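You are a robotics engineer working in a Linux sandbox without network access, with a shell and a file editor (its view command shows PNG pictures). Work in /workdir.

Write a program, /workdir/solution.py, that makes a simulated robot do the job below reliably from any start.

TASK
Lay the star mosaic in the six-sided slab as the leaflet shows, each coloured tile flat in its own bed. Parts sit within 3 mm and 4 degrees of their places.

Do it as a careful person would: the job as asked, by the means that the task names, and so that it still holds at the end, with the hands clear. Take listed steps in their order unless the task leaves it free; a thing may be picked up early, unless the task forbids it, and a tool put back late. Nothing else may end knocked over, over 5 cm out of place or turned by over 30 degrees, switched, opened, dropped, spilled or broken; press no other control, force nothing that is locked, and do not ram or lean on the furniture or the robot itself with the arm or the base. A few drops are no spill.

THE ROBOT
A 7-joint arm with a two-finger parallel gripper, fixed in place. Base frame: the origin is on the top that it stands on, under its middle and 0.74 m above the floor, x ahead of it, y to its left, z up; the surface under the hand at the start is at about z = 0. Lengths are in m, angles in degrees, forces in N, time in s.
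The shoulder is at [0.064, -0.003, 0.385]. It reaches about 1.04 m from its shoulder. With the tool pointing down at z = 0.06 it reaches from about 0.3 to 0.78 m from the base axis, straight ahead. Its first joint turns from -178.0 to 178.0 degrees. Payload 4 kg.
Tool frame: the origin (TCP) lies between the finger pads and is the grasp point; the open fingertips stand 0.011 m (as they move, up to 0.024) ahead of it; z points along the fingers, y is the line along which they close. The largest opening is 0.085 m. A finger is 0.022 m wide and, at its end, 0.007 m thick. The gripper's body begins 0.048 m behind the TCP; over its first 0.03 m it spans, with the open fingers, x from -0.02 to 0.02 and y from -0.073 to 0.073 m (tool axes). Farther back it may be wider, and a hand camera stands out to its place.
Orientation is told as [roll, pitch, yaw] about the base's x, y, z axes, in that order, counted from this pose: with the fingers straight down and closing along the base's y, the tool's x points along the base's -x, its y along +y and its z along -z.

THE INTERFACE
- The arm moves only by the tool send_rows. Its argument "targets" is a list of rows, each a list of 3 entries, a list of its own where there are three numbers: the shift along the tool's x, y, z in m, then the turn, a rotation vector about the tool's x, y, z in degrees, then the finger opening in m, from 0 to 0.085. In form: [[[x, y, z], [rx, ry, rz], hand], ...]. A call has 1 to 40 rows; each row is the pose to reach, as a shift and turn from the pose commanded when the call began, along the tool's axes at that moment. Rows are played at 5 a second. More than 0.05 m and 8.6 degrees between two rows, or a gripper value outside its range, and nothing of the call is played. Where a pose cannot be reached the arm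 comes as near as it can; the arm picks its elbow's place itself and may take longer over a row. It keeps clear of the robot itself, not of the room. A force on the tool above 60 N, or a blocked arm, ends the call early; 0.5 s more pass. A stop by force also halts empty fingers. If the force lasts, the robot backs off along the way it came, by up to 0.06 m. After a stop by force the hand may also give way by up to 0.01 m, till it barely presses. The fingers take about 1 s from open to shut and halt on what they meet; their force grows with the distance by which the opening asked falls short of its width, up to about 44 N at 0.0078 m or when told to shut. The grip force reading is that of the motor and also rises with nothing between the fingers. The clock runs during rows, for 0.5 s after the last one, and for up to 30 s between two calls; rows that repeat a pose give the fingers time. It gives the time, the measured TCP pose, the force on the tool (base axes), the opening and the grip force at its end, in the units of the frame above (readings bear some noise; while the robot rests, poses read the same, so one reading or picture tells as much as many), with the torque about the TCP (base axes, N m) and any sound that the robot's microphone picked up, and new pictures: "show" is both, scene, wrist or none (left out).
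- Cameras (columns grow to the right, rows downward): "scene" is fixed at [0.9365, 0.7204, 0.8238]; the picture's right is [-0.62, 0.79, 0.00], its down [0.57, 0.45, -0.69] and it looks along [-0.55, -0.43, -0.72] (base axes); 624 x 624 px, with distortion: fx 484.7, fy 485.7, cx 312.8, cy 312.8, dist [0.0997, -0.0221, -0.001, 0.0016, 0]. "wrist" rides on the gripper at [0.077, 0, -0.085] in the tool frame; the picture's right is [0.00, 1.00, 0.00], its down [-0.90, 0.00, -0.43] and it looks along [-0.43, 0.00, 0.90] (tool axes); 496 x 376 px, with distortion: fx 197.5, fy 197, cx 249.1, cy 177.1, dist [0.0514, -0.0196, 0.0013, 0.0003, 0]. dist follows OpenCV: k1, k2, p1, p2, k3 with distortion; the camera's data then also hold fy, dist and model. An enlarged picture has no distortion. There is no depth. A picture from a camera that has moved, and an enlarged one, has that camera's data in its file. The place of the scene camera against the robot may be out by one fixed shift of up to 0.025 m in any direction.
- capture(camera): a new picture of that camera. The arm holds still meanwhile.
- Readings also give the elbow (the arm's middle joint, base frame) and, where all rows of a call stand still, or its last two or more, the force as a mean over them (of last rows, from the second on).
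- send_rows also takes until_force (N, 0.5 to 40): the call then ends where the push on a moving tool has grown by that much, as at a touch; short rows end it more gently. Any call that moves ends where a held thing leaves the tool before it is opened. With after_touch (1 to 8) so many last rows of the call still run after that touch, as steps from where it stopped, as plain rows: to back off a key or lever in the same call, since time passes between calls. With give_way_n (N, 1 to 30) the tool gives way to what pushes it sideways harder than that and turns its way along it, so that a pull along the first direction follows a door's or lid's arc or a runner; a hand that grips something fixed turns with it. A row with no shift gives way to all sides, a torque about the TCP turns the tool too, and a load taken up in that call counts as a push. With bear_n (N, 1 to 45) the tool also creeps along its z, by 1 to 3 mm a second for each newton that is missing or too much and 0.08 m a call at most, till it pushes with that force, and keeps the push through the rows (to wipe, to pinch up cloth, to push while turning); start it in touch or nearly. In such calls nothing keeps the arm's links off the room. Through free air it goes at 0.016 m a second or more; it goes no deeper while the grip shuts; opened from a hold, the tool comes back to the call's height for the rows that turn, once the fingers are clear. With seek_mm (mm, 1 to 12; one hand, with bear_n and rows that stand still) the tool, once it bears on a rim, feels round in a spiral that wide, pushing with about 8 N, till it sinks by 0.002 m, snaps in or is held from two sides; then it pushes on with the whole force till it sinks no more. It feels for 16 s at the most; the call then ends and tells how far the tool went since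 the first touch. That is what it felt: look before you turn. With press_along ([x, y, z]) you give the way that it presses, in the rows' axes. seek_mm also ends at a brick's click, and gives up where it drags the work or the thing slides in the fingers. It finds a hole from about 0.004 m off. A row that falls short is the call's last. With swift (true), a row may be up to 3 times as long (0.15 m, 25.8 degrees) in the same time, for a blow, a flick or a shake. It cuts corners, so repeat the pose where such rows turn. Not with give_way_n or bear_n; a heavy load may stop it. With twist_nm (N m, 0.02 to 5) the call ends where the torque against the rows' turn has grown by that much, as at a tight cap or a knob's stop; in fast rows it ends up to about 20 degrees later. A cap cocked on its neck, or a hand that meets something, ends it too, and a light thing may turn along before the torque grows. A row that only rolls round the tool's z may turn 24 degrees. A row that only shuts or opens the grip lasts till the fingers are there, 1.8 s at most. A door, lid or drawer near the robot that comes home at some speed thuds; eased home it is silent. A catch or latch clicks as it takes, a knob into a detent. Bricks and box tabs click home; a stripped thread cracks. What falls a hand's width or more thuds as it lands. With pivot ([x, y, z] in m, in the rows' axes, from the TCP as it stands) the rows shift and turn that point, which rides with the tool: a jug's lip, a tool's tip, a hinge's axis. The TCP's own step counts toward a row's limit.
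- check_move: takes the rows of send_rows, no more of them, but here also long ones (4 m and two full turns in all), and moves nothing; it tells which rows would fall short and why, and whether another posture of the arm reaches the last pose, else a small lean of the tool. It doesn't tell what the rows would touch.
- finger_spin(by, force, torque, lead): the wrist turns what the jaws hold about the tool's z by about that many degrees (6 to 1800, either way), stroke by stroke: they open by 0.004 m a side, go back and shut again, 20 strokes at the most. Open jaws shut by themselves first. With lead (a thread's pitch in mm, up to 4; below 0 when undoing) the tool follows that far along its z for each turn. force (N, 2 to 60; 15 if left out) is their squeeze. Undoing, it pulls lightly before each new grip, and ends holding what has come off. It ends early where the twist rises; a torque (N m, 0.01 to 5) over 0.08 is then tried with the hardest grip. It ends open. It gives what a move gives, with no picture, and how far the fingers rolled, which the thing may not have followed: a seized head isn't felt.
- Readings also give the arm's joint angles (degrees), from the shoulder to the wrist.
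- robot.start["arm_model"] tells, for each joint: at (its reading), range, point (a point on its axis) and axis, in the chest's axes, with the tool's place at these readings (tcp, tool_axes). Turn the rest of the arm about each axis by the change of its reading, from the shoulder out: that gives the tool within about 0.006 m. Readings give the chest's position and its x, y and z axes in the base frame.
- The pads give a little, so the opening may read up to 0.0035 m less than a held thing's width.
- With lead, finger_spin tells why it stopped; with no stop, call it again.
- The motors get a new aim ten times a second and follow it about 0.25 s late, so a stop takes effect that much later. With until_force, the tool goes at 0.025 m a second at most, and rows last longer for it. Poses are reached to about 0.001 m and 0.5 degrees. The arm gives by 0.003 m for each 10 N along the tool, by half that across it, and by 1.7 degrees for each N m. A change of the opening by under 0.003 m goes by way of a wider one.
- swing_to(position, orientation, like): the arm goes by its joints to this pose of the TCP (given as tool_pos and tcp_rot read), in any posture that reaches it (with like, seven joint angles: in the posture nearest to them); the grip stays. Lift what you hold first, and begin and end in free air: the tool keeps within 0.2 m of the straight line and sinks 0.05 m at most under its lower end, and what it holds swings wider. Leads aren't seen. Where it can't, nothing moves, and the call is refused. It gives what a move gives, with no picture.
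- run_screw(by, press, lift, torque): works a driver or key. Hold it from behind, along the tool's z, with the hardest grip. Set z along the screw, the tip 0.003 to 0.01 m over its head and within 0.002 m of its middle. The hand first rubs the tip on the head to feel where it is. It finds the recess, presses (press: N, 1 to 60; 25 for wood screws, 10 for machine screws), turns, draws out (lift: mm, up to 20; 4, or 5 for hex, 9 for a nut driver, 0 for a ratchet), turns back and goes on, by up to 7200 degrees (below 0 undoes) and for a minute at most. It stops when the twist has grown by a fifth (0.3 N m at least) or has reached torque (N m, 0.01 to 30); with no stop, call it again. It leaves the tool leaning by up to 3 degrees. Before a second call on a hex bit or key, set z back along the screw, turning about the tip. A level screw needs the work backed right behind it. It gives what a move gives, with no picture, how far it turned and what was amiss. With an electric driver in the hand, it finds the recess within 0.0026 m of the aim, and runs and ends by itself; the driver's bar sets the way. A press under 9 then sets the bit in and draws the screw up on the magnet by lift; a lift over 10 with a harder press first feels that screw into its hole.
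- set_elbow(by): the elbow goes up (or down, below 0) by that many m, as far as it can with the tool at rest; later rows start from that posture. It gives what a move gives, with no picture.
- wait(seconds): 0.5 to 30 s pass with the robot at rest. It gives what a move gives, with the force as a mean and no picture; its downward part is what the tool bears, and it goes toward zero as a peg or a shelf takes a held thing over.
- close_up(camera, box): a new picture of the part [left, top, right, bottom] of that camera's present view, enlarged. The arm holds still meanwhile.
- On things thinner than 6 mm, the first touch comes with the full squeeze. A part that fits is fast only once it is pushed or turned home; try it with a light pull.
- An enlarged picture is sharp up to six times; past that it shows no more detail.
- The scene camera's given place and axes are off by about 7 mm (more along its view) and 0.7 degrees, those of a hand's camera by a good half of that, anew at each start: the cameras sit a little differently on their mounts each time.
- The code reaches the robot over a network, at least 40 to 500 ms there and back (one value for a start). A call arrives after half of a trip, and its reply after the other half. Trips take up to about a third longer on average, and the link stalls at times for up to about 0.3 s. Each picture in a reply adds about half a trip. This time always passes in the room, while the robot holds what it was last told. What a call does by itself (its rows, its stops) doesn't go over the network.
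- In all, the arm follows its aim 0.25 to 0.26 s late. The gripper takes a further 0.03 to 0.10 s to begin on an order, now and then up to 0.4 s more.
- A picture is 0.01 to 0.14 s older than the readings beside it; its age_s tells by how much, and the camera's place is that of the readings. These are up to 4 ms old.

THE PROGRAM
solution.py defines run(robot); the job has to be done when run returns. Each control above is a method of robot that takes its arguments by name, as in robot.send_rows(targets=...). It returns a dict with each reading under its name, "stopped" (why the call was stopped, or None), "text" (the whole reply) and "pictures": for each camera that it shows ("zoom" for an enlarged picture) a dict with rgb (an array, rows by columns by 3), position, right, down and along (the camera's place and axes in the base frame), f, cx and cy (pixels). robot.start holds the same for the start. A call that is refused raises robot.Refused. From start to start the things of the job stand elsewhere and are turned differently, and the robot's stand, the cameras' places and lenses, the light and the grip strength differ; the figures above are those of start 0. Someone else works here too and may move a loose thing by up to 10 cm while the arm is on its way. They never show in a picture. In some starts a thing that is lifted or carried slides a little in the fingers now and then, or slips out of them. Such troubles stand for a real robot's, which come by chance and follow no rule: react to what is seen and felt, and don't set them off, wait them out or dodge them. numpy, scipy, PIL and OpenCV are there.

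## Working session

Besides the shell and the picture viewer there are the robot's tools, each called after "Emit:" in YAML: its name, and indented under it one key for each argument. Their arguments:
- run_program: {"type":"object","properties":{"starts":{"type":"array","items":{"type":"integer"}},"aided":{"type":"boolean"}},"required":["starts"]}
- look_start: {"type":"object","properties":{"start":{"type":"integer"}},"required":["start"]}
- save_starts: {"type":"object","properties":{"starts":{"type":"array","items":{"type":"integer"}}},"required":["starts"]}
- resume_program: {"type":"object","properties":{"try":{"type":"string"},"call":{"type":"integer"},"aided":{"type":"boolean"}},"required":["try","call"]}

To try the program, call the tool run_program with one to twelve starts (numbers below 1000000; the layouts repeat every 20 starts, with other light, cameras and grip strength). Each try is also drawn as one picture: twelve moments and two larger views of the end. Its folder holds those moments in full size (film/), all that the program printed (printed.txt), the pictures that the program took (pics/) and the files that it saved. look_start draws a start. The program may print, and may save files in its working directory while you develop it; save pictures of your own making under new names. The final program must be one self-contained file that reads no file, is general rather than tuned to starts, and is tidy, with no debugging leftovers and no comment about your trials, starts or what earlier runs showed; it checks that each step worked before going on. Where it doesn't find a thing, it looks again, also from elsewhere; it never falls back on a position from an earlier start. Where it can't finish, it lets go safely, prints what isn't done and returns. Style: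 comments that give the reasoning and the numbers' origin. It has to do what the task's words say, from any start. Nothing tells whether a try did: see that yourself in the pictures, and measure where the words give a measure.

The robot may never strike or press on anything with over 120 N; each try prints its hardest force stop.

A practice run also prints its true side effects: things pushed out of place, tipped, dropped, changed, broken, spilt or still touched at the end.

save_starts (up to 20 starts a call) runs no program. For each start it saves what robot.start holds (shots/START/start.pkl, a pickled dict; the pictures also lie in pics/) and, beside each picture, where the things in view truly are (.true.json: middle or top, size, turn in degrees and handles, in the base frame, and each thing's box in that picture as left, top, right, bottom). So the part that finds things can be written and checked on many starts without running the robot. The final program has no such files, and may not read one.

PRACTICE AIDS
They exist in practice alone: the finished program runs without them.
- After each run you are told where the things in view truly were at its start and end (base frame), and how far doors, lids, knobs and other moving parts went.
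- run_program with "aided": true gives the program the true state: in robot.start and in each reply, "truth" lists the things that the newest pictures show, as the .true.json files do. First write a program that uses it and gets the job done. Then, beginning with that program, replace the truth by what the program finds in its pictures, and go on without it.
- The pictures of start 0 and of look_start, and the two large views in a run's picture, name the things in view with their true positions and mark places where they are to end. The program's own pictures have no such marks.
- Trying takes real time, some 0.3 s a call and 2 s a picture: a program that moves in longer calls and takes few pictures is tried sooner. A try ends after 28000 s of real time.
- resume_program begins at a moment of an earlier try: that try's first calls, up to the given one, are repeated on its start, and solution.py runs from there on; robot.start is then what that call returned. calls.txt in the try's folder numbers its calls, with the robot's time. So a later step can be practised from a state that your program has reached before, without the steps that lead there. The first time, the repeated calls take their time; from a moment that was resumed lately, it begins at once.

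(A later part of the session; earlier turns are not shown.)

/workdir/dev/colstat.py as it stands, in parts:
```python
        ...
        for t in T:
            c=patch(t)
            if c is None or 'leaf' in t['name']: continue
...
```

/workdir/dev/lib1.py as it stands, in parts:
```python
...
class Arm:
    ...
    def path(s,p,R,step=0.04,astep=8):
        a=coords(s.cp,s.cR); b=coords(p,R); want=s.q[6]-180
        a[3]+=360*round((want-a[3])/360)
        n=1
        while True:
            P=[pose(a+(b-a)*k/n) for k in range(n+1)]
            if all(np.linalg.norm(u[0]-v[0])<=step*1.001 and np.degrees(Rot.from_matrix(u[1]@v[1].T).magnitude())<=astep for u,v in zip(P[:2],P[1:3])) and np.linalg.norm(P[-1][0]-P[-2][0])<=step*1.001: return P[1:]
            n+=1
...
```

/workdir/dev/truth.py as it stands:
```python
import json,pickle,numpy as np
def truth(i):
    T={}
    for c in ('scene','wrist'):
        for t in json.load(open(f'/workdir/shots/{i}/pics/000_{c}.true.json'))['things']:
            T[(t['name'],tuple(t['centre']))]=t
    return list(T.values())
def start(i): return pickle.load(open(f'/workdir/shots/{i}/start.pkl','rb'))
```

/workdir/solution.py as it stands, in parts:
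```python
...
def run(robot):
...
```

View /workdir/view/wr0.png

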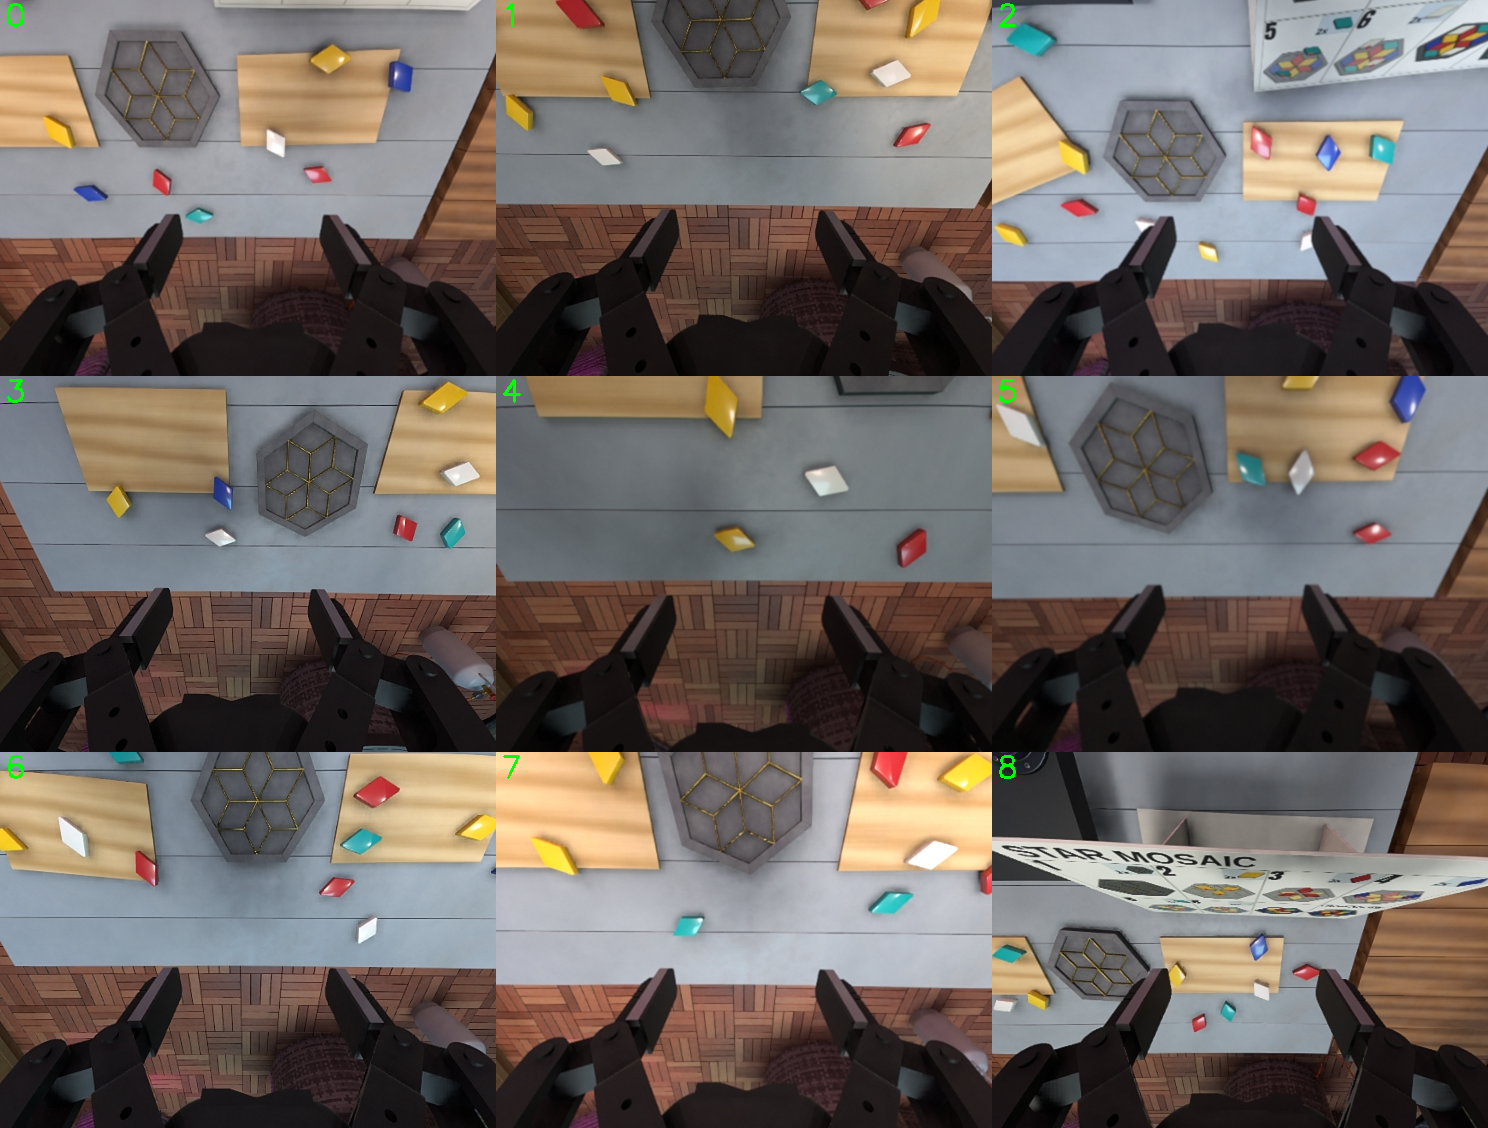

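```bash
cd /workdir && sed -i "s/            c=patch(t)/            c=patch(t) if 'box' in t else None/" dev/colstat.py && python3 dev/colstat.py; grep -l -v box shots/*/pics/*.true.json | head -3; python3 -c "
import json
for i in range(20):
  for c in ('scene','wrist'):
    for t in json.load(open(f'shots/{i}/pics/000_{c}.true.json'))['things']:
        if 'box' not in t: print(i,c,t)
" | head -3
```

```text
('scene', 'blue tile') 40 H [227. 228. 229. 231. 235.] S [0.48 0.55 0.69 0.73 0.74] V [0.86 0.89 1.08 1.26 1.41]
('scene', 'board') 19 H [31. 32. 33. 36. 37.] S [0.38 0.38 0.44 0.47 0.5 ] V [1.11 1.24 1.37 1.61 1.73]
('scene', 'red tile') 60 H [-2. -1.  1.  6.  9.] S [0.35 0.48 0.7  0.77 0.78] V [1.04 1.25 1.37 1.62 1.77]
('scene', 'six-sided slab') 20 H [ 15.  28.  36.  43. 127.] S [0.08 0.16 0.32 0.4  0.44] V [0.27 0.46 0.54 0.64 0.74]
('scene', 'table') [[117.0, 131.0, 143.0], [140.0, 147.5, 154.5], [169.0, 176.0, 184.0]] [[0.89, 1.0, 1.02], [0.93, 1.0, 1.05], [0.99, 1.0, 1.11]]
('scene', 'teal tile') 40 H [140. 171. 176. 177. 178.] S [0.18 0.41 0.68 0.83 0.85] V [0.87 0.93 1.1  1.26 1.43]
('scene', 'white tile') 40 H [21. 24. 30. 35. 41.] S [0.08 0.09 0.11 0.13 0.14] V [1.45 1.53 1.6  1.77 1.88]
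('scene', 'yellow tile') 59 H [41. 42. 44. 47. 53.] S [0.43 0.63 0.79 0.86 0.89] V [1.22 1.34 1.6  1.8  1.83]
('wrist', 'blue tile') 14 H [211. 215. 229. 236. 282.] S [0.14 0.35 0.53 0.65 0.69] V [0.93 0.97 1.19 1.55 1.55]
('wrist', 'board') 18 H [ 30.  31.  32.  34. 147.] S [0.31 0.38 0.46 0.48 0.52] V [1.06 1.12 1.39 1.5  1.61]
('wrist', 'red tile') 37 H [-11.  -8.  -1.   5.   7.] S [0.23 0.31 0.64 0.74 0.76] V [1.23 1.28 1.4  1.58 1.72]
('wrist', 'six-sided slab') 19 H [ 3. 11. 28. 38. 40.] S [0.08 0.08 0.14 0.23 0.45] V [0.44 0.49 0.62 0.7  0.72]
('wrist', 'table') [[98.0, 114.0, 118.0], [135.0, 146.0, 156.5], [176.0, 177.0, 184.0]] [[0.86, 1.0, 1.01], [0.94, 1.0, 1.05], [0.99, 1.0, 1.11]]
('wrist', 'teal tile') 25 H [171. 174. 177. 180. 181.] S [0.36 0.38 0.62 0.8  0.85] V [0.92 1.   1.15 1.27 1.44]
('wrist', 'white tile') 28 H [14. 15. 27. 33. 45.] S [0.04 0.06 0.12 0.14 0.16] V [1.39 1.53 1.67 1.84 1.88]
('wrist', 'yellow tile') 41 H [36. 39. 43. 48. 52.] S [0.37 0.59 0.75 0.86 0.88] V [1.32 1.45 1.61 1.8  1.91]
0 wrist {'name': 'yellow tile', 'centre': [0.399, -0.306, 0.007], 'size': [0.07, 0.044, 0.014], 'yaw': -1.0, 'tilt': 0, 'foot_top_z': [0.0, 0.014]}
0 wrist {'name': 'teal tile', 'centre': [0.147, -0.125, 0.007], 'size': [0.07, 0.044, 0.014], 'yaw': -120.0, 'tilt': 0, 'foot_top_z': [0.0, 0.014]}
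1 wrist {'name': 'teal tile', 'centre': [0.186, -0.061, 0.007], 'size': [0.07, 0.044, 0.014], 'yaw': -77.0, 'tilt': 0, 'foot_top_z': [0.0, 0.014]}Exception ignored on flushing sys.stdout:
BrokenPipeError: [Errno 32] Broken pipe
```

```bash
cd /workdir && cat > dev/leaf.py <<'EOF'
import sys; sys.path.insert(0,'dev')
from truth import *; from sheet import sheet
import cv2
from scipy.optimize import least_squares
# leaflet corners in the zoom of run 002 (start 8)
c=json.load(open('runs/002_start8/pics/001_zoom.json')); im=cv2.imread('runs/002_start8/pics/001_zoom.png')[...,::-1]
A=np.array([c['right'],c['down'],c['along']]); C=np.array(c['position'])
def pr(P,d): q=(np.array(P)+d-C)@A.T; return np.c_[c['f']*q[:,0]/q[:,2]+c['cx'],c['f']*q[:,1]/q[:,2]+c['cy']]
uv=np.array([[9,459],[465,473],[589,156],[37,141]])
def quad(x):
    y=np.radians(88); u=np.array([np.cos(y),np.sin(y),0]); v=np.array([np.sin(y),-np.cos(y),0]); o=np.array([0.119,0.462,0])+0.0965*v
    t=-x[3]*v+[0,0,0.265]
    return np.array([o-0.21*u,o+0.21*u,o+0.21*u+t,o-0.21*u+t])
r=least_squares(lambda x:(pr(quad(x),x[:3])-uv).ravel(),[0,0,0,0.13]); print(r.x,r.fun.round(1))
H=cv2.getPerspectiveTransform(uv.astype(np.float32),np.float32([[0,594],[840,594],[840,0],[0,0]]))
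w=cv2.warpPerspective(np.ascontiguousarray(im),H,(840,594))
for x in range(0,840,100): cv2.line(w,(x,585),(x,594),(255,0,0))
cv2.imwrite('view/a.png',w[...,::-1])
EOF
python3 dev/leaf.py
```

```text
[-0.01435313 -0.00168197  0.00770103  0.14782489] [-1.7 -2.8 -2.6  3.   1.3  3.5  2.3 -3.7]
```

View /workdir/view/a.png

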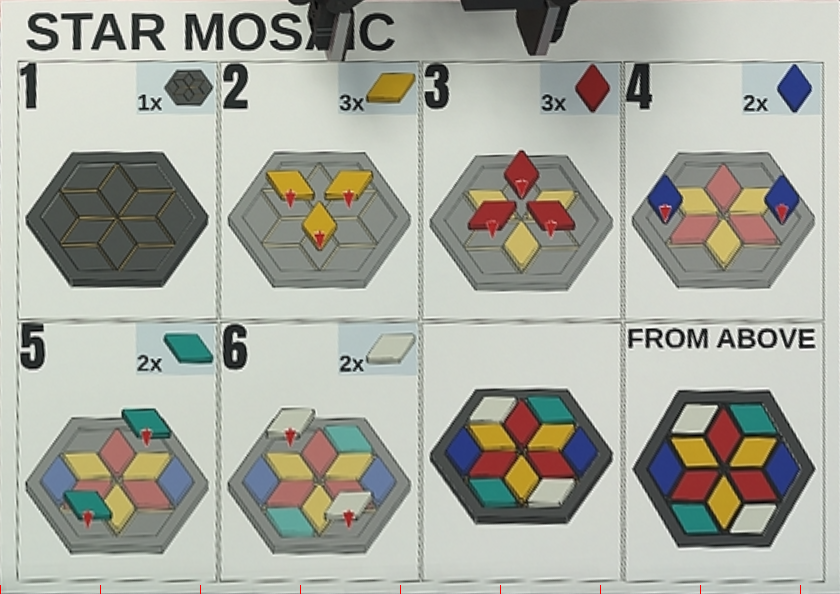

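```bash
cd /workdir && cat > dev/p0_head.py <<'EOF'
"""Lay the star mosaic: twelve rhombic tiles into the beds of a six-sided slab.

The fixed camera says roughly where things are. The hand camera, calibrated on
the slab at the start, measures each tile on the table, in the fingers and in
its bed. Tiles stand only 5 mm apart in the mosaic, less than a finger is thick,
so each is held by its top few millimetres and let go just above its bed.
"""
import itertools

import cv2
import numpy as np
from scipy.optimize import least_squares, minimize
from scipy.spatial.transform import Rotation

# ---------------------------------------------------------------- the things
# Lengths in m, angles in degrees. Sizes were measured on enlarged pictures and
# heights by touching with the fingertips.
TILE_WIDTH = 0.0384        # between two parallel sides
TILE_LENGTH = 0.070        # between the two clipped sharp corners
TILE_HEIGHT = 0.014
BOARD_HEIGHT = 0.008       # the wooden boards that some tiles lie on
SLAB_RADIUS = 0.117        # middle to outer corner
SLAB_HEIGHT = 0.0185       # top of the rim and of the brass dividers
BED_FLOOR = 0.0138
BED_SIDE = 0.049           # side of a bed, from ridge to ridge of the dividers
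MOSAIC_TOP = BED_FLOOR + TILE_HEIGHT
LEAFLET_WIDTH, LEAFLET_HEIGHT = 0.42, 0.265
LEAFLET_SETBACK = 0.145    # its top edge leans this far behind its lower edge
LEAFLET_DEPTH = 0.195      # its foot reaches this far back

# The leaflet's steps 2 to 6, in order: a colour and the bearings of its beds in
# the picture "from above" (0 is the right-hand corner, counter-clockwise).
# Bearings of corners are the outer beds; those between are the star's points.
STEPS = (("yellow", (30, 150, 270)), ("red", (90, 210, 330)),
         ("blue", (0, 180)), ("teal", (60, 240)), ("white", (120, 300)))
COLOURS = tuple(colour for colour, _ in STEPS)

UP = np.array([0.0, 0.0, 1.0])


def turn(vector):
    """Rotation matrix of a rotation vector given in degrees."""
    return Rotation.from_rotvec(vector, degrees=True).as_matrix()


def yawed(angle):
    return turn([0.0, 0.0, angle])


def bearing(vector):
    return np.degrees(np.arctan2(vector[1], vector[0]))


def wrap(angle, period=360.0):
    return (angle + period / 2) % period - period / 2


def flat_distance(a, b):
    return np.hypot(a[0] - b[0], a[1] - b[1])


class Pose:
    """A place p and axes R (as columns); a * b chains two poses."""

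    def __init__(self, p, R=None):
        self.p = np.array(p, float)
        self.R = np.eye(3) if R is None else np.array(R, float)

    def __mul__(self, other):
        return Pose(self.p + self.R @ other.p, self.R @ other.R)

    def inverse(self):
        return Pose(-self.R.T @ self.p, self.R.T)

    def apply(self, points):
        return np.asarray(points) @ self.R.T + self.p

    def shifted(self, shift):
        return Pose(self.p + shift, self.R)

    def angle_to(self, other):
        return np.degrees(Rotation.from_matrix(self.R.T @ other.R).magnitude())

    @property
    def yaw(self):
        return bearing(self.R[:, 0])

    @property
    def tilt(self):
        return np.degrees(np.arccos(min(1.0, abs(self.R[2, 2]))))


def lying(x, y, z, yaw):
    return Pose([x, y, z], yawed(yaw))


def ring(radius, angles, z=0.0):
    a = np.radians(np.asarray(angles, float))
    return np.stack([radius * np.cos(a), radius * np.sin(a), np.full(a.shape, z)], -1)


def tile_outline(grow=0.0):
    """Corners of a tile about its middle, x along its length, counter-clockwise."""
    half_short = (TILE_WIDTH / 2 + grow) / np.cos(np.radians(30))
    x = TILE_LENGTH / 2 + grow
    y = half_short - x * np.tan(np.radians(30))
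    return np.array([[x, -y, 0], [x, y, 0], [0, half_short, 0],
                     [-x, y, 0], [-x, -y, 0], [0, -half_short, 0]])


def bed_pose(slab, angle):
    """Where the middle of a tile lies in the bed at this bearing of the slab."""
    star = angle % 60 != 0
    radius = BED_SIDE * (np.sqrt(3) / 2 if star else 1.5)
    middle = ring(radius, angle, BED_FLOOR + TILE_HEIGHT / 2)
    return slab * Pose(middle, yawed(angle if star else angle + 90))


EOF
cat > dev/p1_find.py <<'EOF'
# ------------------------------------------------------------------ pictures
class View:
    """A picture and its camera; mount corrects the camera's stated pose."""

    def __init__(self, picture, mount=None):
        self.rgb = np.asarray(picture["rgb"], np.float32)
        axes = np.array([picture["right"], picture["down"], picture["along"]], float).T
        self.stated = Pose(picture["position"], Rotation.from_matrix(axes).as_matrix())
        self.pose = self.stated if mount is None else self.stated * mount
        self.f = np.array([picture["f"], picture.get("fy", picture["f"])], float)
        self.centre = np.array([picture["cx"], picture["cy"]], float)
        self.dist = np.array(picture.get("dist", np.zeros(5)), float)

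    def project(self, points, pose=None):
        """Pixels of points; those behind or far beside the camera go off the picture."""
        pose = self.pose if pose is None else pose
        q = (np.asarray(points) - pose.p) @ pose.R
        depth = np.maximum(q[..., 2], 1e-3)
        x, y = q[..., 0] / depth, q[..., 1] / depth
        r2 = x * x + y * y
        k1, k2, p1, p2, k3 = self.dist
        radial = 1 + r2 * (k1 + r2 * (k2 + r2 * k3))
        pixels = np.stack([x * radial + 2 * p1 * x * y + p2 * (r2 + 2 * x * x),
                           y * radial + p1 * (r2 + 2 * y * y) + 2 * p2 * x * y], -1)
        return np.where((r2 < 3.0)[..., None], pixels * self.f + self.centre, -1e4)

    def inside(self, pixels, border=0.0):
        rows, columns = self.rgb.shape[:2]
        u, v = pixels[..., 0], pixels[..., 1]
        return ((u >= border) & (u <= columns - 1 - border)
                & (v >= border) & (v <= rows - 1 - border))

    def pixel_size(self, point):
        return np.linalg.norm(point - self.pose.p) / self.f[0]


def sample(image, pixels):
    """Values of an image at a 2-D array of pixel places; 0 outside it."""
    pixels = pixels.astype(np.float32)
    return cv2.remap(image, pixels[..., 0], pixels[..., 1], cv2.INTER_LINEAR)


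def blur(image, sigma):
    return cv2.GaussianBlur(image, (0, 0), sigma) if sigma > 0.3 else image


def ramp(x, zero, one):
    """0 at zero, 1 at one, straight between them and level beyond."""
    return np.clip((x - zero) / (one - zero), 0, 1).astype(np.float32)


class Plan:
    """A picture redrawn as from straight above, for things at height z."""

    def __init__(self, view, z, cell, low=(-0.25, -0.85), high=(1.05, 0.95)):
        self.cell, self.low = cell, np.array(low[:2], float)
        x, y = np.meshgrid(np.arange(low[0], high[0], cell), np.arange(low[1], high[1], cell))
        self.points = np.stack([x, y, np.full(x.shape, z)], -1)
        pixels = view.project(self.points)
        middle = self.points[x.shape[0] // 2, x.shape[1] // 2]
        self.rgb = sample(blur(view.rgb, 0.4 * cell / view.pixel_size(middle)), pixels)
        self.seen = view.inside(pixels)

    def stencil(self, outline, yaw, reach):
        """Mask of a turned outline, as a filter kernel that reaches so far."""
        n = int(np.ceil(reach / self.cell))
        corners = (outline @ yawed(yaw).T)[:, :2] / self.cell + n
        mask = np.zeros((2 * n + 1, 2 * n + 1), np.uint8)
        cv2.fillPoly(mask, [np.round(corners * 16).astype(np.int32)], 255, cv2.LINE_AA, 4)
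        return mask.astype(np.float32) / 255


def mean_under(image, kernel):
    return cv2.filter2D(image, -1, kernel / kernel.sum(), borderType=cv2.BORDER_CONSTANT)


def table_colour(view):
    """The grey table's colour, as the commonest dull and fairly bright colour.

    It serves as the white balance, since cast and brightness vary.
    """
    plan = Plan(view, 0.0, 0.005, (0.1, -0.45), (0.75, 0.7))
    rgb = plan.rgb[plan.seen]
    top = rgb.max(-1)
    grey = rgb[(rgb.min(-1) > 0.72 * top) & (top > 60) & (rgb[:, 2] > 0.95 * rgb[:, 0])]
    return np.median(grey, axis=0) if len(grey) > 100 else np.full(3, 150, np.float32)


def colour_maps(rgb, grey):
    """For each pixel, how well (0 to 1) it suits each tile colour and the ground.

    Against the table as grey, the hues are: red 0, boards 32, yellow 44, teal
    176, blue 229. Tiles are saturated 0.5 to 0.85, boards 0.4 to 0.5, and white
    tiles 0.1, at 1.4 or more times the table's brightness.
    """
    hue, saturation, value = cv2.split(cv2.cvtColor((rgb / grey).astype(np.float32),
                                                    cv2.COLOR_RGB2HSV))

    def near(middle, width):
        return ramp(np.abs(wrap(hue - middle)), width + 6, width)

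    lit = ramp(value, 0.15, 0.3)
    dull = ramp(saturation, 0.28, 0.2)
    maps = {"red": near(-4, 12) * ramp(saturation, 0.25, 0.45) * lit,
            "yellow": near(50, 12) * ramp(saturation + (hue - 40) / 60, 0.5, 0.65) * lit,
            "blue": near(230, 18) * ramp(saturation, 0.22, 0.4) * lit,
            "teal": near(176, 16) * ramp(saturation, 0.22, 0.4) * lit}
    table = ramp(saturation, 0.2, 0.12) * ramp(value, 0.45, 0.6) * ramp(value, 1.4, 1.25)
    board = near(32, 7) * ramp(saturation, 0.2, 0.3) * ramp(saturation, 0.65, 0.56)
    maps.update(table=table, board=board * ramp(value, 0.7, 0.9), dull=dull, value=value)
    return maps


def find_tiles(view, grey, cell=0.002, z=0.016, **window):
    """Tiles in a picture, best first, as (score, colour, rough pose, on ground).

    A tile is a rhombus full of one colour with a band around it that is not.
    The band starts 6 mm out, since a slanting view also shows the tile's sides.
    """
    plan = Plan(view, z, cell, **window)
    maps = colour_maps(plan.rgb, grey)
    # Light falls off over the table, so white is judged against the table nearby.
    small = cv2.resize(np.dstack([maps["table"] * maps["value"], maps["table"]]), None,
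                       fx=0.2, fy=0.2, interpolation=cv2.INTER_AREA)
    small = cv2.resize(blur(small, 0.05 / (5 * cell)), plan.seen.shape[::-1])
    level = (small[..., 0] + 0.02) / (small[..., 1] + 0.02)
    maps["white"] = maps["dull"] * ramp(maps["value"] / level, 1.1, 1.3)
    ground = np.maximum(maps["table"], maps["board"])
    yaws = np.arange(0, 180, 12)
    cores = [plan.stencil(tile_outline(-0.002), yaw, 0.06) for yaw in yaws]
    bands = [plan.stencil(tile_outline(0.016), yaw, 0.06)
             - plan.stencil(tile_outline(0.006), yaw, 0.06) for yaw in yaws]
    found = []
    for colour in COLOURS:
        own = maps[colour]
        if own.sum() * cell ** 2 < 4e-4:
            continue
        # The glaze mirrors the lamps: a white patch on a coloured tile counts in part.
        glazed = own if colour == "white" else np.maximum(own, 0.5 * maps["white"])
        scores = np.array([mean_under(glazed, core) - 1.5 * mean_under(own, band)
                           for core, band in zip(cores, bands)])
        best = scores.max(0) * (mean_under(own, cores[0] + cores[7]) > 0.2)
        peaks = (best > 0.45) & (best >= cv2.dilate(best, np.ones((5, 5), np.uint8)))
        for row, column in zip(*np.nonzero(peaks)):
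            k = scores[:, row, column].argmax()
            half = bands[k].shape[0] // 2
            around = cv2.getRectSubPix(ground, bands[k].shape, (float(column), float(row)))
            share = (around * bands[k]).sum() / bands[k].sum()
            x, y, _ = plan.points[row, column]
            found.append((float(best[row, column]), colour,
                          lying(x, y, z - TILE_HEIGHT / 2, yaws[k]), share > 0.5))
    found.sort(key=lambda tile: -tile[0])
    kept = []
    for tile in found:
        if all(flat_distance(tile[2].p, other[2].p) > 0.03 for other in kept):
            kept.append(tile)
    return kept


def find_slab(view, grey, **window):
    """The slab as (score, rough pose): a dull six-sided rim, darker than the table.

    Only the rim is used, so the tiles already laid make no difference.
    """
    plan = Plan(view, SLAB_HEIGHT, 0.003, **window)
    maps = colour_maps(plan.rgb, grey)
    value = maps["value"]
    rim_like = maps["dull"] * ramp(value, 0.25, 0.35) * ramp(value, 0.88, 0.72)
    outside_like = ramp(value, 0.7, 0.88)
    corners = np.arange(0, 360, 60)
    best = (-1.0, None)
    for yaw in range(0, 60, 4):
        a, b, c, d = (plan.stencil(ring(SLAB_RADIUS + grow, corners), yaw, 0.15)
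                      for grow in (-0.016, -0.002, 0.004, 0.022))
        score = mean_under(rim_like, b - a) + mean_under(outside_like, d - c) - 1
        row, column = np.unravel_index(score.argmax(), score.shape)
        if score[row, column] > best[0]:
            best = (float(score[row, column]), lying(*plan.points[row, column, :2], 0.0, yaw))
    return best


def find_leaflet(view):
    """The leaflet as (score, pose): middle of its lower edge, x along the print.

    It is known by its two rows of four dark drawings on a leaning white sheet;
    the score is the correlation of that pattern with the picture.
    """
    across = np.linspace(-0.202, 0.202, 17)
    shares = np.array([0.04, 0.2, 0.36, 0.44, 0.52, 0.633, 0.76, 0.86])
    # Brightness of the drawings against the paper, in the two rows that cross them.
    pattern = np.ones((len(shares), len(across)))
    for row, shades in ((1, (0.6, 0.6, 0.4, 0.4)), (5, (0.35, 0.6, 0.6, 0.6))):
        for panel, shade in enumerate(shades):
            pattern[row, 4 * panel + 1:4 * panel + 4] = shade
    pattern = (pattern - pattern.mean()) / pattern.std()
    cell, pad = 0.008, 40
    plans = [Plan(view, share * LEAFLET_HEIGHT, cell) for share in shares]
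    layers = [np.pad(np.where(plan.seen, plan.rgb.mean(-1), 120).astype(np.float32), pad,
                     constant_values=120) for plan in plans]
    rows, columns = plans[0].seen.shape
    best = (-1.0, None)
    for yaw in range(0, 360, 4):
        total, squares, match = np.zeros((3, rows, columns), np.float32)
        for layer, share, weights in zip(layers, shares, pattern):
            offsets = np.outer(across, yawed(yaw)[:2, 0]) + share * LEAFLET_SETBACK * yawed(yaw)[:2, 1]
            for (i, j), weight in zip(np.round(offsets / cell).astype(int) + pad, weights):
                part = layer[j:j + rows, i:i + columns]
                total += part
                squares += part * part
                match += np.float32(weight) * part
        mean = total / pattern.size
        spread = np.sqrt(np.maximum(squares / pattern.size - mean ** 2, 0) + 10.0 ** 2)
        score = match / pattern.size / spread * (mean > 100)
        row, column = np.unravel_index(score.argmax(), score.shape)
        if score[row, column] > best[0]:
            best = (float(score[row, column]), lying(*plans[0].points[row, column, :2], 0.0, yaw))
    return best


EOF
cat > dev/t_find.py <<'EOF'
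import sys,time; sys.path.insert(0,'dev')
from truth import *
exec(open('dev/p0_head.py').read()); exec(open('dev/p1_find.py').read())
for i in range(20):
    s=start(i); T=truth(i)
    for cam in sys.argv[1:]:
        v=View(s['pictures'][cam]); t0=time.time(); g=table_colour(v)
        F=find_tiles(v,g); t1=time.time(); sc,sl=find_slab(v,g); t2=time.time()
        ts=[t for t in T if 'slab' in t['name']][0]
        vis=[t for t in json.load(open(f'shots/{i}/pics/000_{cam}.true.json'))['things'] if t['name'].endswith('tile') and 'box' in t]
        tl=[t for t in T if t['name'].endswith('tile')]
        fp=[];E=[];S=[];Y=[]
        for f in F:
            m=[t for t in tl if t['name'].startswith(f[1]) and flat_distance(t['centre'],f[2].p)<0.05]
            if m and f[3]: E.append(f[2].p[:2]-m[0]['centre'][:2]); S.append(f[0]); Y.append(abs(wrap(f[2].yaw-m[0]['yaw'],180)))
            elif f[3] or m: fp.append((f[1],round(f[0],2),f[2].p[:2].round(2).tolist(),bool(f[3])))
        o=f"{i} {cam} {len(E)}/{len(vis)} minscore {min(S+[1]):.2f} off {(np.mean(E,0)*1000).round()} sp {(np.abs(E-np.mean(E,0)).max()*1000).round()} yaw {max(Y):.0f} FP {fp} slab {sc:.2f} {((sl.p-ts['centre'])[:2]*1000).round()} {wrap(sl.yaw-ts['yaw'],60):.0f}"
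        if cam=='scene':
            lc,lp=find_leaflet(v); t3=time.time()
            o+=f" leaf {lc:.2f} {lp.p[:2].round(3)} {lp.yaw:.0f}"
            for t in T:
                if 'leaf' in t['name']: o+=f" err {((lp.p-(t['centre']-0.0965*yawed(t['yaw'])[:,1]))[:2]*1000).round()} {lp.yaw-t['yaw']:.0f}"
        print(o)
print(t1-t0,t2-t1,t3-t2)
EOF
python3 dev/t_find.py scene wrist
```

```text
Still running in the background as job /tmp/bash_jobs.1000/bdae0f916ec5 (pid 1292).
```

```bash
cd /workdir; cat /tmp/bash_jobs.1000/bdae0f916ec5/stdout; top -bn1 | head -12; kill -- -$(cat /tmp/bash_jobs.1000/bdae0f916ec5/pid); cat > /tmp/p.py <<'EOF'
import sys,time,cProfile,pstats; sys.path.insert(0,'dev')
from truth import *
exec(open('dev/p0_head.py').read()); exec(open('dev/p1_find.py').read())
v=View(start(0)['pictures']['scene']); g=table_colour(v)
cProfile.run('find_tiles(v,g); find_slab(v,g); find_leaflet(v)','/tmp/prof'); pstats.Stats('/tmp/prof').sort_stats('tottime').print_stats(6)
EOF
timeout 200 python3 /tmp/p.py | tail -14 | cut -c1-130
```

```text
top - 17:43:51 up 32 min,  0 users,  load average: 1.24, 0.96, 0.52
Tasks: 75 total, 2 running, 73 sleep, 0 d-sleep, 0 stopped, 0 zombie
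%Cpu(s): 41.2 us, 25.0 sy,  0.0 ni, 29.4 id,  2.9 wa,  0.0 hi,  0.0 si,  1.5 st 
MiB Mem :   3991.8 total,   3567.3 free,    386.9 used,    252.9 buff/cache     
MiB Swap:      0.0 total,      0.0 free,      0.0 used.   3604.9 avail Mem 

  PID USER      PR  NI    VIRT    RES    SHR S  %CPU  %MEM     TIME+ COMMAND
 1297 agent     20   0  612984 147836  58124 R  88.1   3.6   9:52.27 python3.13
   41 root      39  19       0      0      0 S  14.7   0.0   0:03.31 khugepaged
 1427 agent     20   0    8484   5600   3344 R   4.9   0.1   0:00.01 top
    1 root      10 -10   67232  12456   9704 S   0.0   0.3   0:10.36 process_a+
    2 root      20   0       0      0      0 S   0.0   0.0   0:00.08 kthreadd
         17937 function calls in 39.761 seconds

   Ordered by: internal time
   List reduced from 134 to 6 due to restriction <6>

   ncalls  tottime  percall  cumtime  percall filename:lineno(function)
      185   16.026    0.087   16.026    0.087 {filter2D}
      195   14.068    0.072   14.068    0.072 {built-in method numpy.array}
        1    4.527    4.527   37.407   37.407 <string>:114(find_tiles)
       10    3.075    0.308    3.080    0.308 <string>:14(project)
        1    1.024    1.024    1.172    1.172 <string>:182(find_leaflet)
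```

```bash
cd /workdir && python3 - <<'EOF'
s=open('dev/p1_find.py').read()
a=s.index('    yaws = np.arange(0, 180, 12)'); b=s.index('    found.sort(key')
s=s[:a]+'''    yaws = np.arange(0, 180, 10)
    cores = [plan.stencil(tile_outline(-0.002), yaw, 0.052) for yaw in yaws]
    bands = [plan.stencil(tile_outline(0.016), yaw, 0.052)
             - plan.stencil(tile_outline(0.006), yaw, 0.052) for yaw in yaws]
    small, large, slack = (2 * round(size / cell) + 1 for size in (0.014, 0.05, 0.007))
    patch_size = (len(cores[0]) + slack - 1,) * 2
    found = []
    for colour in COLOURS:
        own = maps[colour]
        # The glaze mirrors the lamps: a white patch on a coloured tile counts in part.
        glazed = own if colour == "white" else np.maximum(own, 0.5 * maps["white"])
        blobs = cv2.blur(blur(glazed, 0.005 / cell), (small, small)) - cv2.blur(own, (large, large))
        blobs *= cv2.blur(own, (small, small)) > 0.15
        peaks = (blobs > 0.25) & (blobs >= cv2.dilate(blobs, np.ones((small, small), np.uint8)))
        for row, column in np.argwhere(peaks)[np.argsort(-blobs[peaks])[:25]]:
            middle = (float(column), float(row))
            inner, outer, floor = (cv2.getRectSubPix(m, patch_size, middle) for m in (glazed, own, ground))
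            scores = np.array([cv2.matchTemplate(inner, core / core.sum(), cv2.TM_CCORR)
                               - 1.5 * cv2.matchTemplate(outer, band / band.sum(), cv2.TM_CCORR)
                               for core, band in zip(cores, bands)])
            k, j, i = np.unravel_index(scores.argmax(), scores.shape)
            if scores[k, j, i] > 0.45:
                x, y = plan.low + cell * (np.array([column + i, row + j]) - slack // 2)
                grounded = cv2.matchTemplate(floor, bands[k] / bands[k].sum(), cv2.TM_CCORR)[j, i]
                found.append((float(scores[k, j, i]), colour,
                              lying(x, y, z - TILE_HEIGHT / 2, yaws[k]), grounded > 0.5))
'''+s[b:]
s=s.replace("def find_tiles(view, grey, cell=0.002,","def find_tiles(view, grey, cell=0.003,")
s=s.replace("plan = Plan(view, SLAB_HEIGHT, 0.003, **window)","plan = Plan(view, SLAB_HEIGHT, cell, **window)").replace("def find_slab(view, grey, **window)","def find_slab(view, grey, cell=0.005, **window)")
s=s.replace("""        self.points = np.stack([x, y, np.full(x.shape, z)], -1)
        pixels = view.project(self.points)
""","""        self.points = np.stack([x, y, np.full(x.shape, z)], -1)
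        pixels = np.concatenate([view.project(part).astype(np.float32)
                                 for part in np.array_split(self.points, 1 + x.size // 20000)])
""")
open('dev/p1_find.py','w').write(s)
EOF
timeout 200 python3 /tmp/p.py | tail -14 | cut -c1-130;  timeout 500 python3 -u dev/t_find.py scene wrist
```

```text
         27925 function calls in 5.572 seconds

   Ordered by: internal time
   List reduced from 153 to 6 due to restriction <6>

   ncalls  tottime  percall  cumtime  percall filename:lineno(function)
     2330    2.974    0.001    2.974    0.001 {matchTemplate}
        1    1.003    1.003    1.205    1.205 <string>:186(find_leaflet)
       30    0.541    0.018    0.541    0.018 {filter2D}
       10    0.294    0.029    0.294    0.029 {remap}
       16    0.229    0.014    0.229    0.014 {GaussianBlur}
     1042    0.085    0.000    0.085    0.000 {method 'astype' of 'numpy.ndarray' objects}


0 scene 12/12 minscore 0.86 off [  2. -14.] sp 19.0 yaw 11 FP [('white', 0.58, [0.17, 0.32], True), ('white', 0.58, [0.18, 0.72], True), ('blue', 0.52, [-0.14, 0.61], True), ('red', 0.49, [-0.26, 0.57], True), ('white', 0.49, [-0.05, 0.48], True), ('teal', 0.48, [0.17, 0.65], True), ('yellow', 0.47, [-0.26, 0.43], True)] slab 0.77 [ 5. -5.] 2 leaf 0.76 [0.19  0.526] 92 err [-12.  -0.] 3
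0 wrist 8/10 minscore 0.80 off [0. 4.] sp 6.0 yaw 8 FP [] slab 0.83 [ 0. 10.] 2
1 scene 12/12 minscore 0.82 off [1. 3.] sp 10.0 yaw 10 FP [('white', 0.61, [0.21, 0.77], True), ('white', 0.55, [0.2, 0.59], True)] slab 0.35 [  4. -14.] 4 leaf 0.68 [0.206 0.582] 88
1 wrist 8/11 minscore 0.80 off [-1.  6.] sp 11.0 yaw 18 FP [] slab 0.10 [144. 126.] -4
2 scene 12/12 minscore 0.86 off [-8. -6.] sp 7.0 yaw 14 FP [('white', 0.6, [0.14, 0.76], True), ('white', 0.59, [0.04, 0.76], True), ('white', 0.56, [-0.05, 0.75], True), ('blue', 0.47, [-0.26, 0.73], True)] slab 0.83 [-5.  0.] 2 leaf 0.77 [0.182 0.566] 96 err [-19. -11.] 1
2 wrist 9/11 minscore 0.56 off [4. 5.] sp 16.0 yaw 21 FP [] slab 0.80 [0. 5.] 2
3 scene 12/12 minscore 0.52 off [-14.   1.] sp 9.0 yaw 18 FP [('white', 0.63, [0.17, 0.75], True), ('white', 0.59, [0.18, 0.45], True), ('white', 0.56, [0.17, 0.56], True), ('white', 0.55, [0.18, 0.36], True), ('white', 0.5, [-0.04, 0.61], True), ('white', 0.45, [0.04, 0.36], True)] slab 0.85 [-11.   1.] 0 leaf 0.80 [0.19  0.558] 92
3 wrist 7/10 minscore 0.88 off [ 2. -8.] sp 9.0 yaw 11 FP [] slab 0.80 [-1. -9.] 0
4 scene 12/12 minscore 0.84 off [-11.   5.] sp 11.0 yaw 6 FP [('white', 0.6, [0.19, 0.76], True), ('white', 0.56, [0.15, 0.37], True), ('white', 0.54, [0.16, 0.47], True)] slab 0.86 [-10.  10.] 2 leaf 0.75 [0.182 0.566] 84
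4 wrist 4/5 minscore 0.61 off [-0. -0.] sp 3.0 yaw 9 FP [] slab 0.06 [ 225. -285.] -6
5 scene 12/12 minscore 0.92 off [-23.  32.] sp 15.0 yaw 16 FP [('white', 0.63, [0.18, 0.3], True), ('white', 0.6, [-0.26, 0.92], True), ('white', 0.56, [-0.25, 0.8], True), ('white', 0.51, [0.15, 0.67], True)] slab 0.57 [0. 9.] -3 leaf 0.66 [0.166 0.494] 96
5 wrist 6/7 minscore 0.82 off [-1. -6.] sp 5.0 yaw 9 FP [] slab 0.77 [0. 4.] -3
6 scene 11/12 minscore 0.87 off [ -7. -12.] sp 17.0 yaw 7 FP [('white', 0.88, [0.15, 0.18], True), ('white', 0.62, [0.18, 0.82], True), ('white', 0.59, [0.16, 0.52], True), ('white', 0.55, [0.17, 0.63], True), ('white', 0.51, [0.16, 0.42], True), ('white', 0.49, [0.01, 0.43], True)] slab 0.36 [-5. -5.] 2 leaf 0.71 [0.182 0.63 ] 88
6 wrist 8/11 minscore 0.74 off [-2.  7.] sp 5.0 yaw 8 FP [('white', 0.46, [0.29, 0.37], True)] slab 0.28 [20.  0.] 26
7 scene 10/11 minscore 0.72 off [-10.  -5.] sp 6.0 yaw 7 FP [('white', 0.85, [0.22, 0.12], True), ('red', 0.65, [0.14, -0.08], False), ('white', 0.59, [0.16, 0.74], True), ('white', 0.56, [0.18, 0.56], True), ('white', 0.55, [0.17, 0.65], True), ('white', 0.54, [0.19, 0.45], True), ('white', 0.54, [0.03, 0.78], True), ('white', 0.52, [0.09, 0.77], True), ('white', 0.51, [0.04, 0.45], True), ('white', 0.49, [0.18, 0.35], True), ('white', 0.48, [-0.24, -0.18], True), ('white', 0.45, [0.03, 0.69], True)] slab 0.43 [-5.  2.] 0 leaf 0.78 [0.19  0.542] 92
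7 wrist 8/9 minscore 0.46 off [7. 2.] sp 10.0 yaw 56 FP [] slab 0.15 [ 65. -28.] 16
8 scene 12/12 minscore 0.59 off [-9. -0.] sp 11.0 yaw 11 FP [('white', 0.67, [-0.12, -0.04], True), ('white', 0.56, [0.04, 0.27], True), ('white', 0.55, [0.18, 0.66], True), ('white', 0.52, [0.18, 0.27], True), ('white', 0.5, [0.18, 0.36], True), ('white', 0.5, [0.04, 0.38], True), ('white', 0.48, [-0.07, 0.45], True), ('white', 0.47, [0.18, 0.48], True), ('white', 0.46, [0.18, 0.56], True), ('white', 0.45, [-0.04, 0.28], True)] slab 0.87 [-7.  1.] -1 leaf 0.81 [0.198 0.454] 88 err [-17.  -5.] 0
8 wrist 9/10 minscore 0.69 off [-3. -1.] sp 9.0 yaw 7 FP [('white', 0.56, [0.18, 0.24], True), ('white', 0.49, [0.12, 0.38], True), ('white', 0.48, [0.14, 0.55], True), ('white', 0.48, [0.03, 0.27], True), ('white', 0.45, [0.19, 0.58], True), ('white', 0.45, [0.05, 0.65], True)] slab 0.34 [-17.  11.] 3
9 scene 12/12 minscore 0.62 off [-0. -1.] sp 10.0 yaw 6 FP [('white', 0.77, [0.24, 0.1], True), ('white', 0.68, [-0.15, -0.16], True), ('white', 0.64, [0.19, 0.82], True), ('white', 0.6, [0.19, 0.52], True), ('white', 0.54, [0.19, 0.63], True), ('white', 0.51, [0.19, 0.43], True), ('white', 0.45, [0.04, 0.42], True)] slab 0.59 [-1. -1.] 2 leaf 0.77 [0.206 0.622] 92
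9 wrist 7/9 minscore 0.58 off [-3.  1.] sp 4.0 yaw 7 FP [] slab 0.16 [ 229. -171.] 2
10 scene 12/12 minscore 0.81 off [16. -7.] sp 8.0 yaw 10 FP [('white', 0.64, [-0.1, -0.07], True), ('white', 0.63, [0.2, 0.64], True), ('white', 0.56, [0.23, 0.35], True), ('white', 0.55, [0.22, 0.45], True), ('white', 0.52, [0.24, 0.25], True)] slab 0.90 [22. -5.] 0 leaf 0.75 [0.23  0.438] 96 err [  5. -11.] 1
10 wrist 8/11 minscore 0.61 off [-8.  4.] sp 12.0 yaw 11 FP [('white', 0.65, [0.07, 0.25], True), ('white', 0.62, [0.04, 0.62], True), ('white', 0.49, [0.13, 0.77], True)] slab 0.20 [-378.  305.] 0
11 scene 12/12 minscore 0.67 off [ 9. -8.] sp 6.0 yaw 12 FP [('white', 0.61, [0.22, 0.75], True), ('white', 0.57, [0.22, 0.57], True), ('white', 0.56, [0.23, 0.46], True), ('white', 0.5, [0.01, 0.62], True), ('white', 0.47, [0.01, 0.5], True), ('white', 0.45, [0.01, 0.74], True)] slab 0.32 [ 10. -20.] 14 leaf 0.59 [0.23  0.558] 92
11 wrist 9/10 minscore 0.53 off [-0.  1.] sp 21.0 yaw 18 FP [] slab 0.17 [70. 40.] -2
12 scene 12/12 minscore 0.79 off [ 20. -15.] sp 8.0 yaw 10 FP [('white', 0.78, [-0.07, -0.14], True), ('white', 0.62, [0.23, 0.71], True), ('white', 0.55, [0.23, 0.53], True), ('white', 0.48, [0.03, 0.75], True), ('white', 0.46, [0.09, 0.42], True)] slab 0.75 [ 21. -12.] 2 leaf 0.73 [0.238 0.518] 88 err [ 14. -24.] 1
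12 wrist 8/9 minscore 0.73 off [-3.  2.] sp 6.0 yaw 10 FP [] slab 0.44 [1. 3.] -2
13 scene 12/12 minscore 0.85 off [  7. -20.] sp 17.0 yaw 9 FP [('white', 0.59, [0.21, 0.48], True), ('white', 0.56, [0.13, 0.76], True), ('blue', 0.55, [-0.11, 0.6], True), ('white', 0.55, [0.23, 0.39], True), ('white', 0.53, [0.07, 0.27], True)] slab 0.69 [ 10. -10.] 2 leaf 0.76 [0.198 0.582] 104
13 wrist 4/5 minscore 0.80 off [-3. -1.] sp 6.0 yaw 4 FP [] slab 0.12 [ 210. -265.] 14
14 scene 12/12 minscore 0.73 off [  5. -16.] sp 5.0 yaw 10 FP [('white', 0.68, [-0.09, -0.04], True), ('white', 0.63, [-0.19, 0.57], True), ('white', 0.59, [0.19, 0.74], True), ('white', 0.54, [0.19, 0.56], True), ('white', 0.5, [0.04, 0.37], True), ('white', 0.48, [-0.03, 0.39], True)] slab 0.90 [  8. -14.] 2 leaf 0.52 [0.206 0.558] 92 err [ 5. -5.] 5
14 wrist 8/9 minscore 0.57 off [-9. -3.] sp 12.0 yaw 40 FP [('white', 0.48, [0.16, 0.5], True), ('white', 0.45, [0.17, 0.7], True), ('white', 0.45, [0.1, 0.27], True)] slab 0.59 [-12.  11.] 2
15 scene 12/12 minscore 0.87 off [-10.  -1.] sp 11.0 yaw 9 FP [('white', 0.66, [0.19, 0.23], True), ('white', 0.64, [-0.01, 0.82], True), ('white', 0.6, [-0.03, 0.38], True)] slab 0.66 [-7. -3.] 2 leaf 0.70 [0.206 0.422] 92 err [-18.   7.] 3
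15 wrist 9/11 minscore 0.46 off [4. 0.] sp 5.0 yaw 24 FP [('white', 0.49, [0.2, 0.21], True)] slab 0.77 [3. 2.] -2
16 scene 12/12 minscore 0.80 off [-19. -16.] sp 7.0 yaw 8 FP [('white', 0.74, [-0.12, -0.14], True), ('white', 0.61, [0.19, 0.85], True), ('white', 0.56, [0.18, 0.67], True)] slab 0.82 [-14. -11.] 2 leaf 0.68 [0.198 0.654] 88 err [-21. -13.] 1
16 wrist 6/8 minscore 0.69 off [-5.  9.] sp 9.0 yaw 10 FP [('white', 0.52, [0.21, 0.7], True)] slab 0.72 [-4. 14.] 2
17 scene 12/12 minscore 0.81 off [-18.  13.] sp 4.0 yaw 9 FP [('white', 0.59, [0.66, 0.42], True), ('white', 0.58, [0.3, 0.17], True), ('white', 0.53, [0.22, 0.16], True), ('teal', 0.48, [0.61, 0.48], True), ('white', 0.46, [0.53, 0.29], True)] slab 0.62 [-11.  16.] -5 leaf 0.60 [0.534 0.278] 44 err [-24.  24.] -1
17 wrist 6/7 minscore 0.68 off [-6.  2.] sp 8.0 yaw 12 FP [('yellow', 0.46, [0.43, 0.43], True)] slab 0.18 [199. 156.] -1
18 scene 12/12 minscore 0.81 off [-2.  7.] sp 12.0 yaw 5 FP [('white', 0.71, [0.01, 0.81], True), ('white', 0.53, [0.31, -0.17], True), ('white', 0.53, [0.2, 0.71], True), ('white', 0.53, [0.08, 0.77], True), ('white', 0.46, [0.01, 0.32], True), ('white', 0.46, [0.19, 0.61], True)] slab 0.87 [3. 8.] 0 leaf 0.78 [0.19 0.51] 84
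18 wrist 4/7 minscore 0.80 off [ 2. -2.] sp 7.0 yaw 9 FP [] slab 0.58 [-2. -7.] 0
19 scene 12/12 minscore 0.76 off [-23.  13.] sp 15.0 yaw 9 FP [('white', 0.61, [0.59, 0.41], True), ('white', 0.61, [0.52, 0.34], True), ('teal', 0.46, [0.55, 0.37], True), ('white', 0.46, [0.38, 0.2], True), ('white', 0.46, [0.28, 0.31], True)] slab 0.42 [-13.  10.] -1 leaf 0.54 [0.814 0.222] -44 err [333.  -9.] -90
19 wrist 6/6 minscore 0.77 off [-8.  4.] sp 9.0 yaw 15 FP [('white', 0.57, [0.54, 0.33], True), ('white', 0.46, [0.6, 0.39], True)] slab 0.10 [197. 200.] 3
1.0861890316009521 0.45354652404785156 -1.5413691997528076
```

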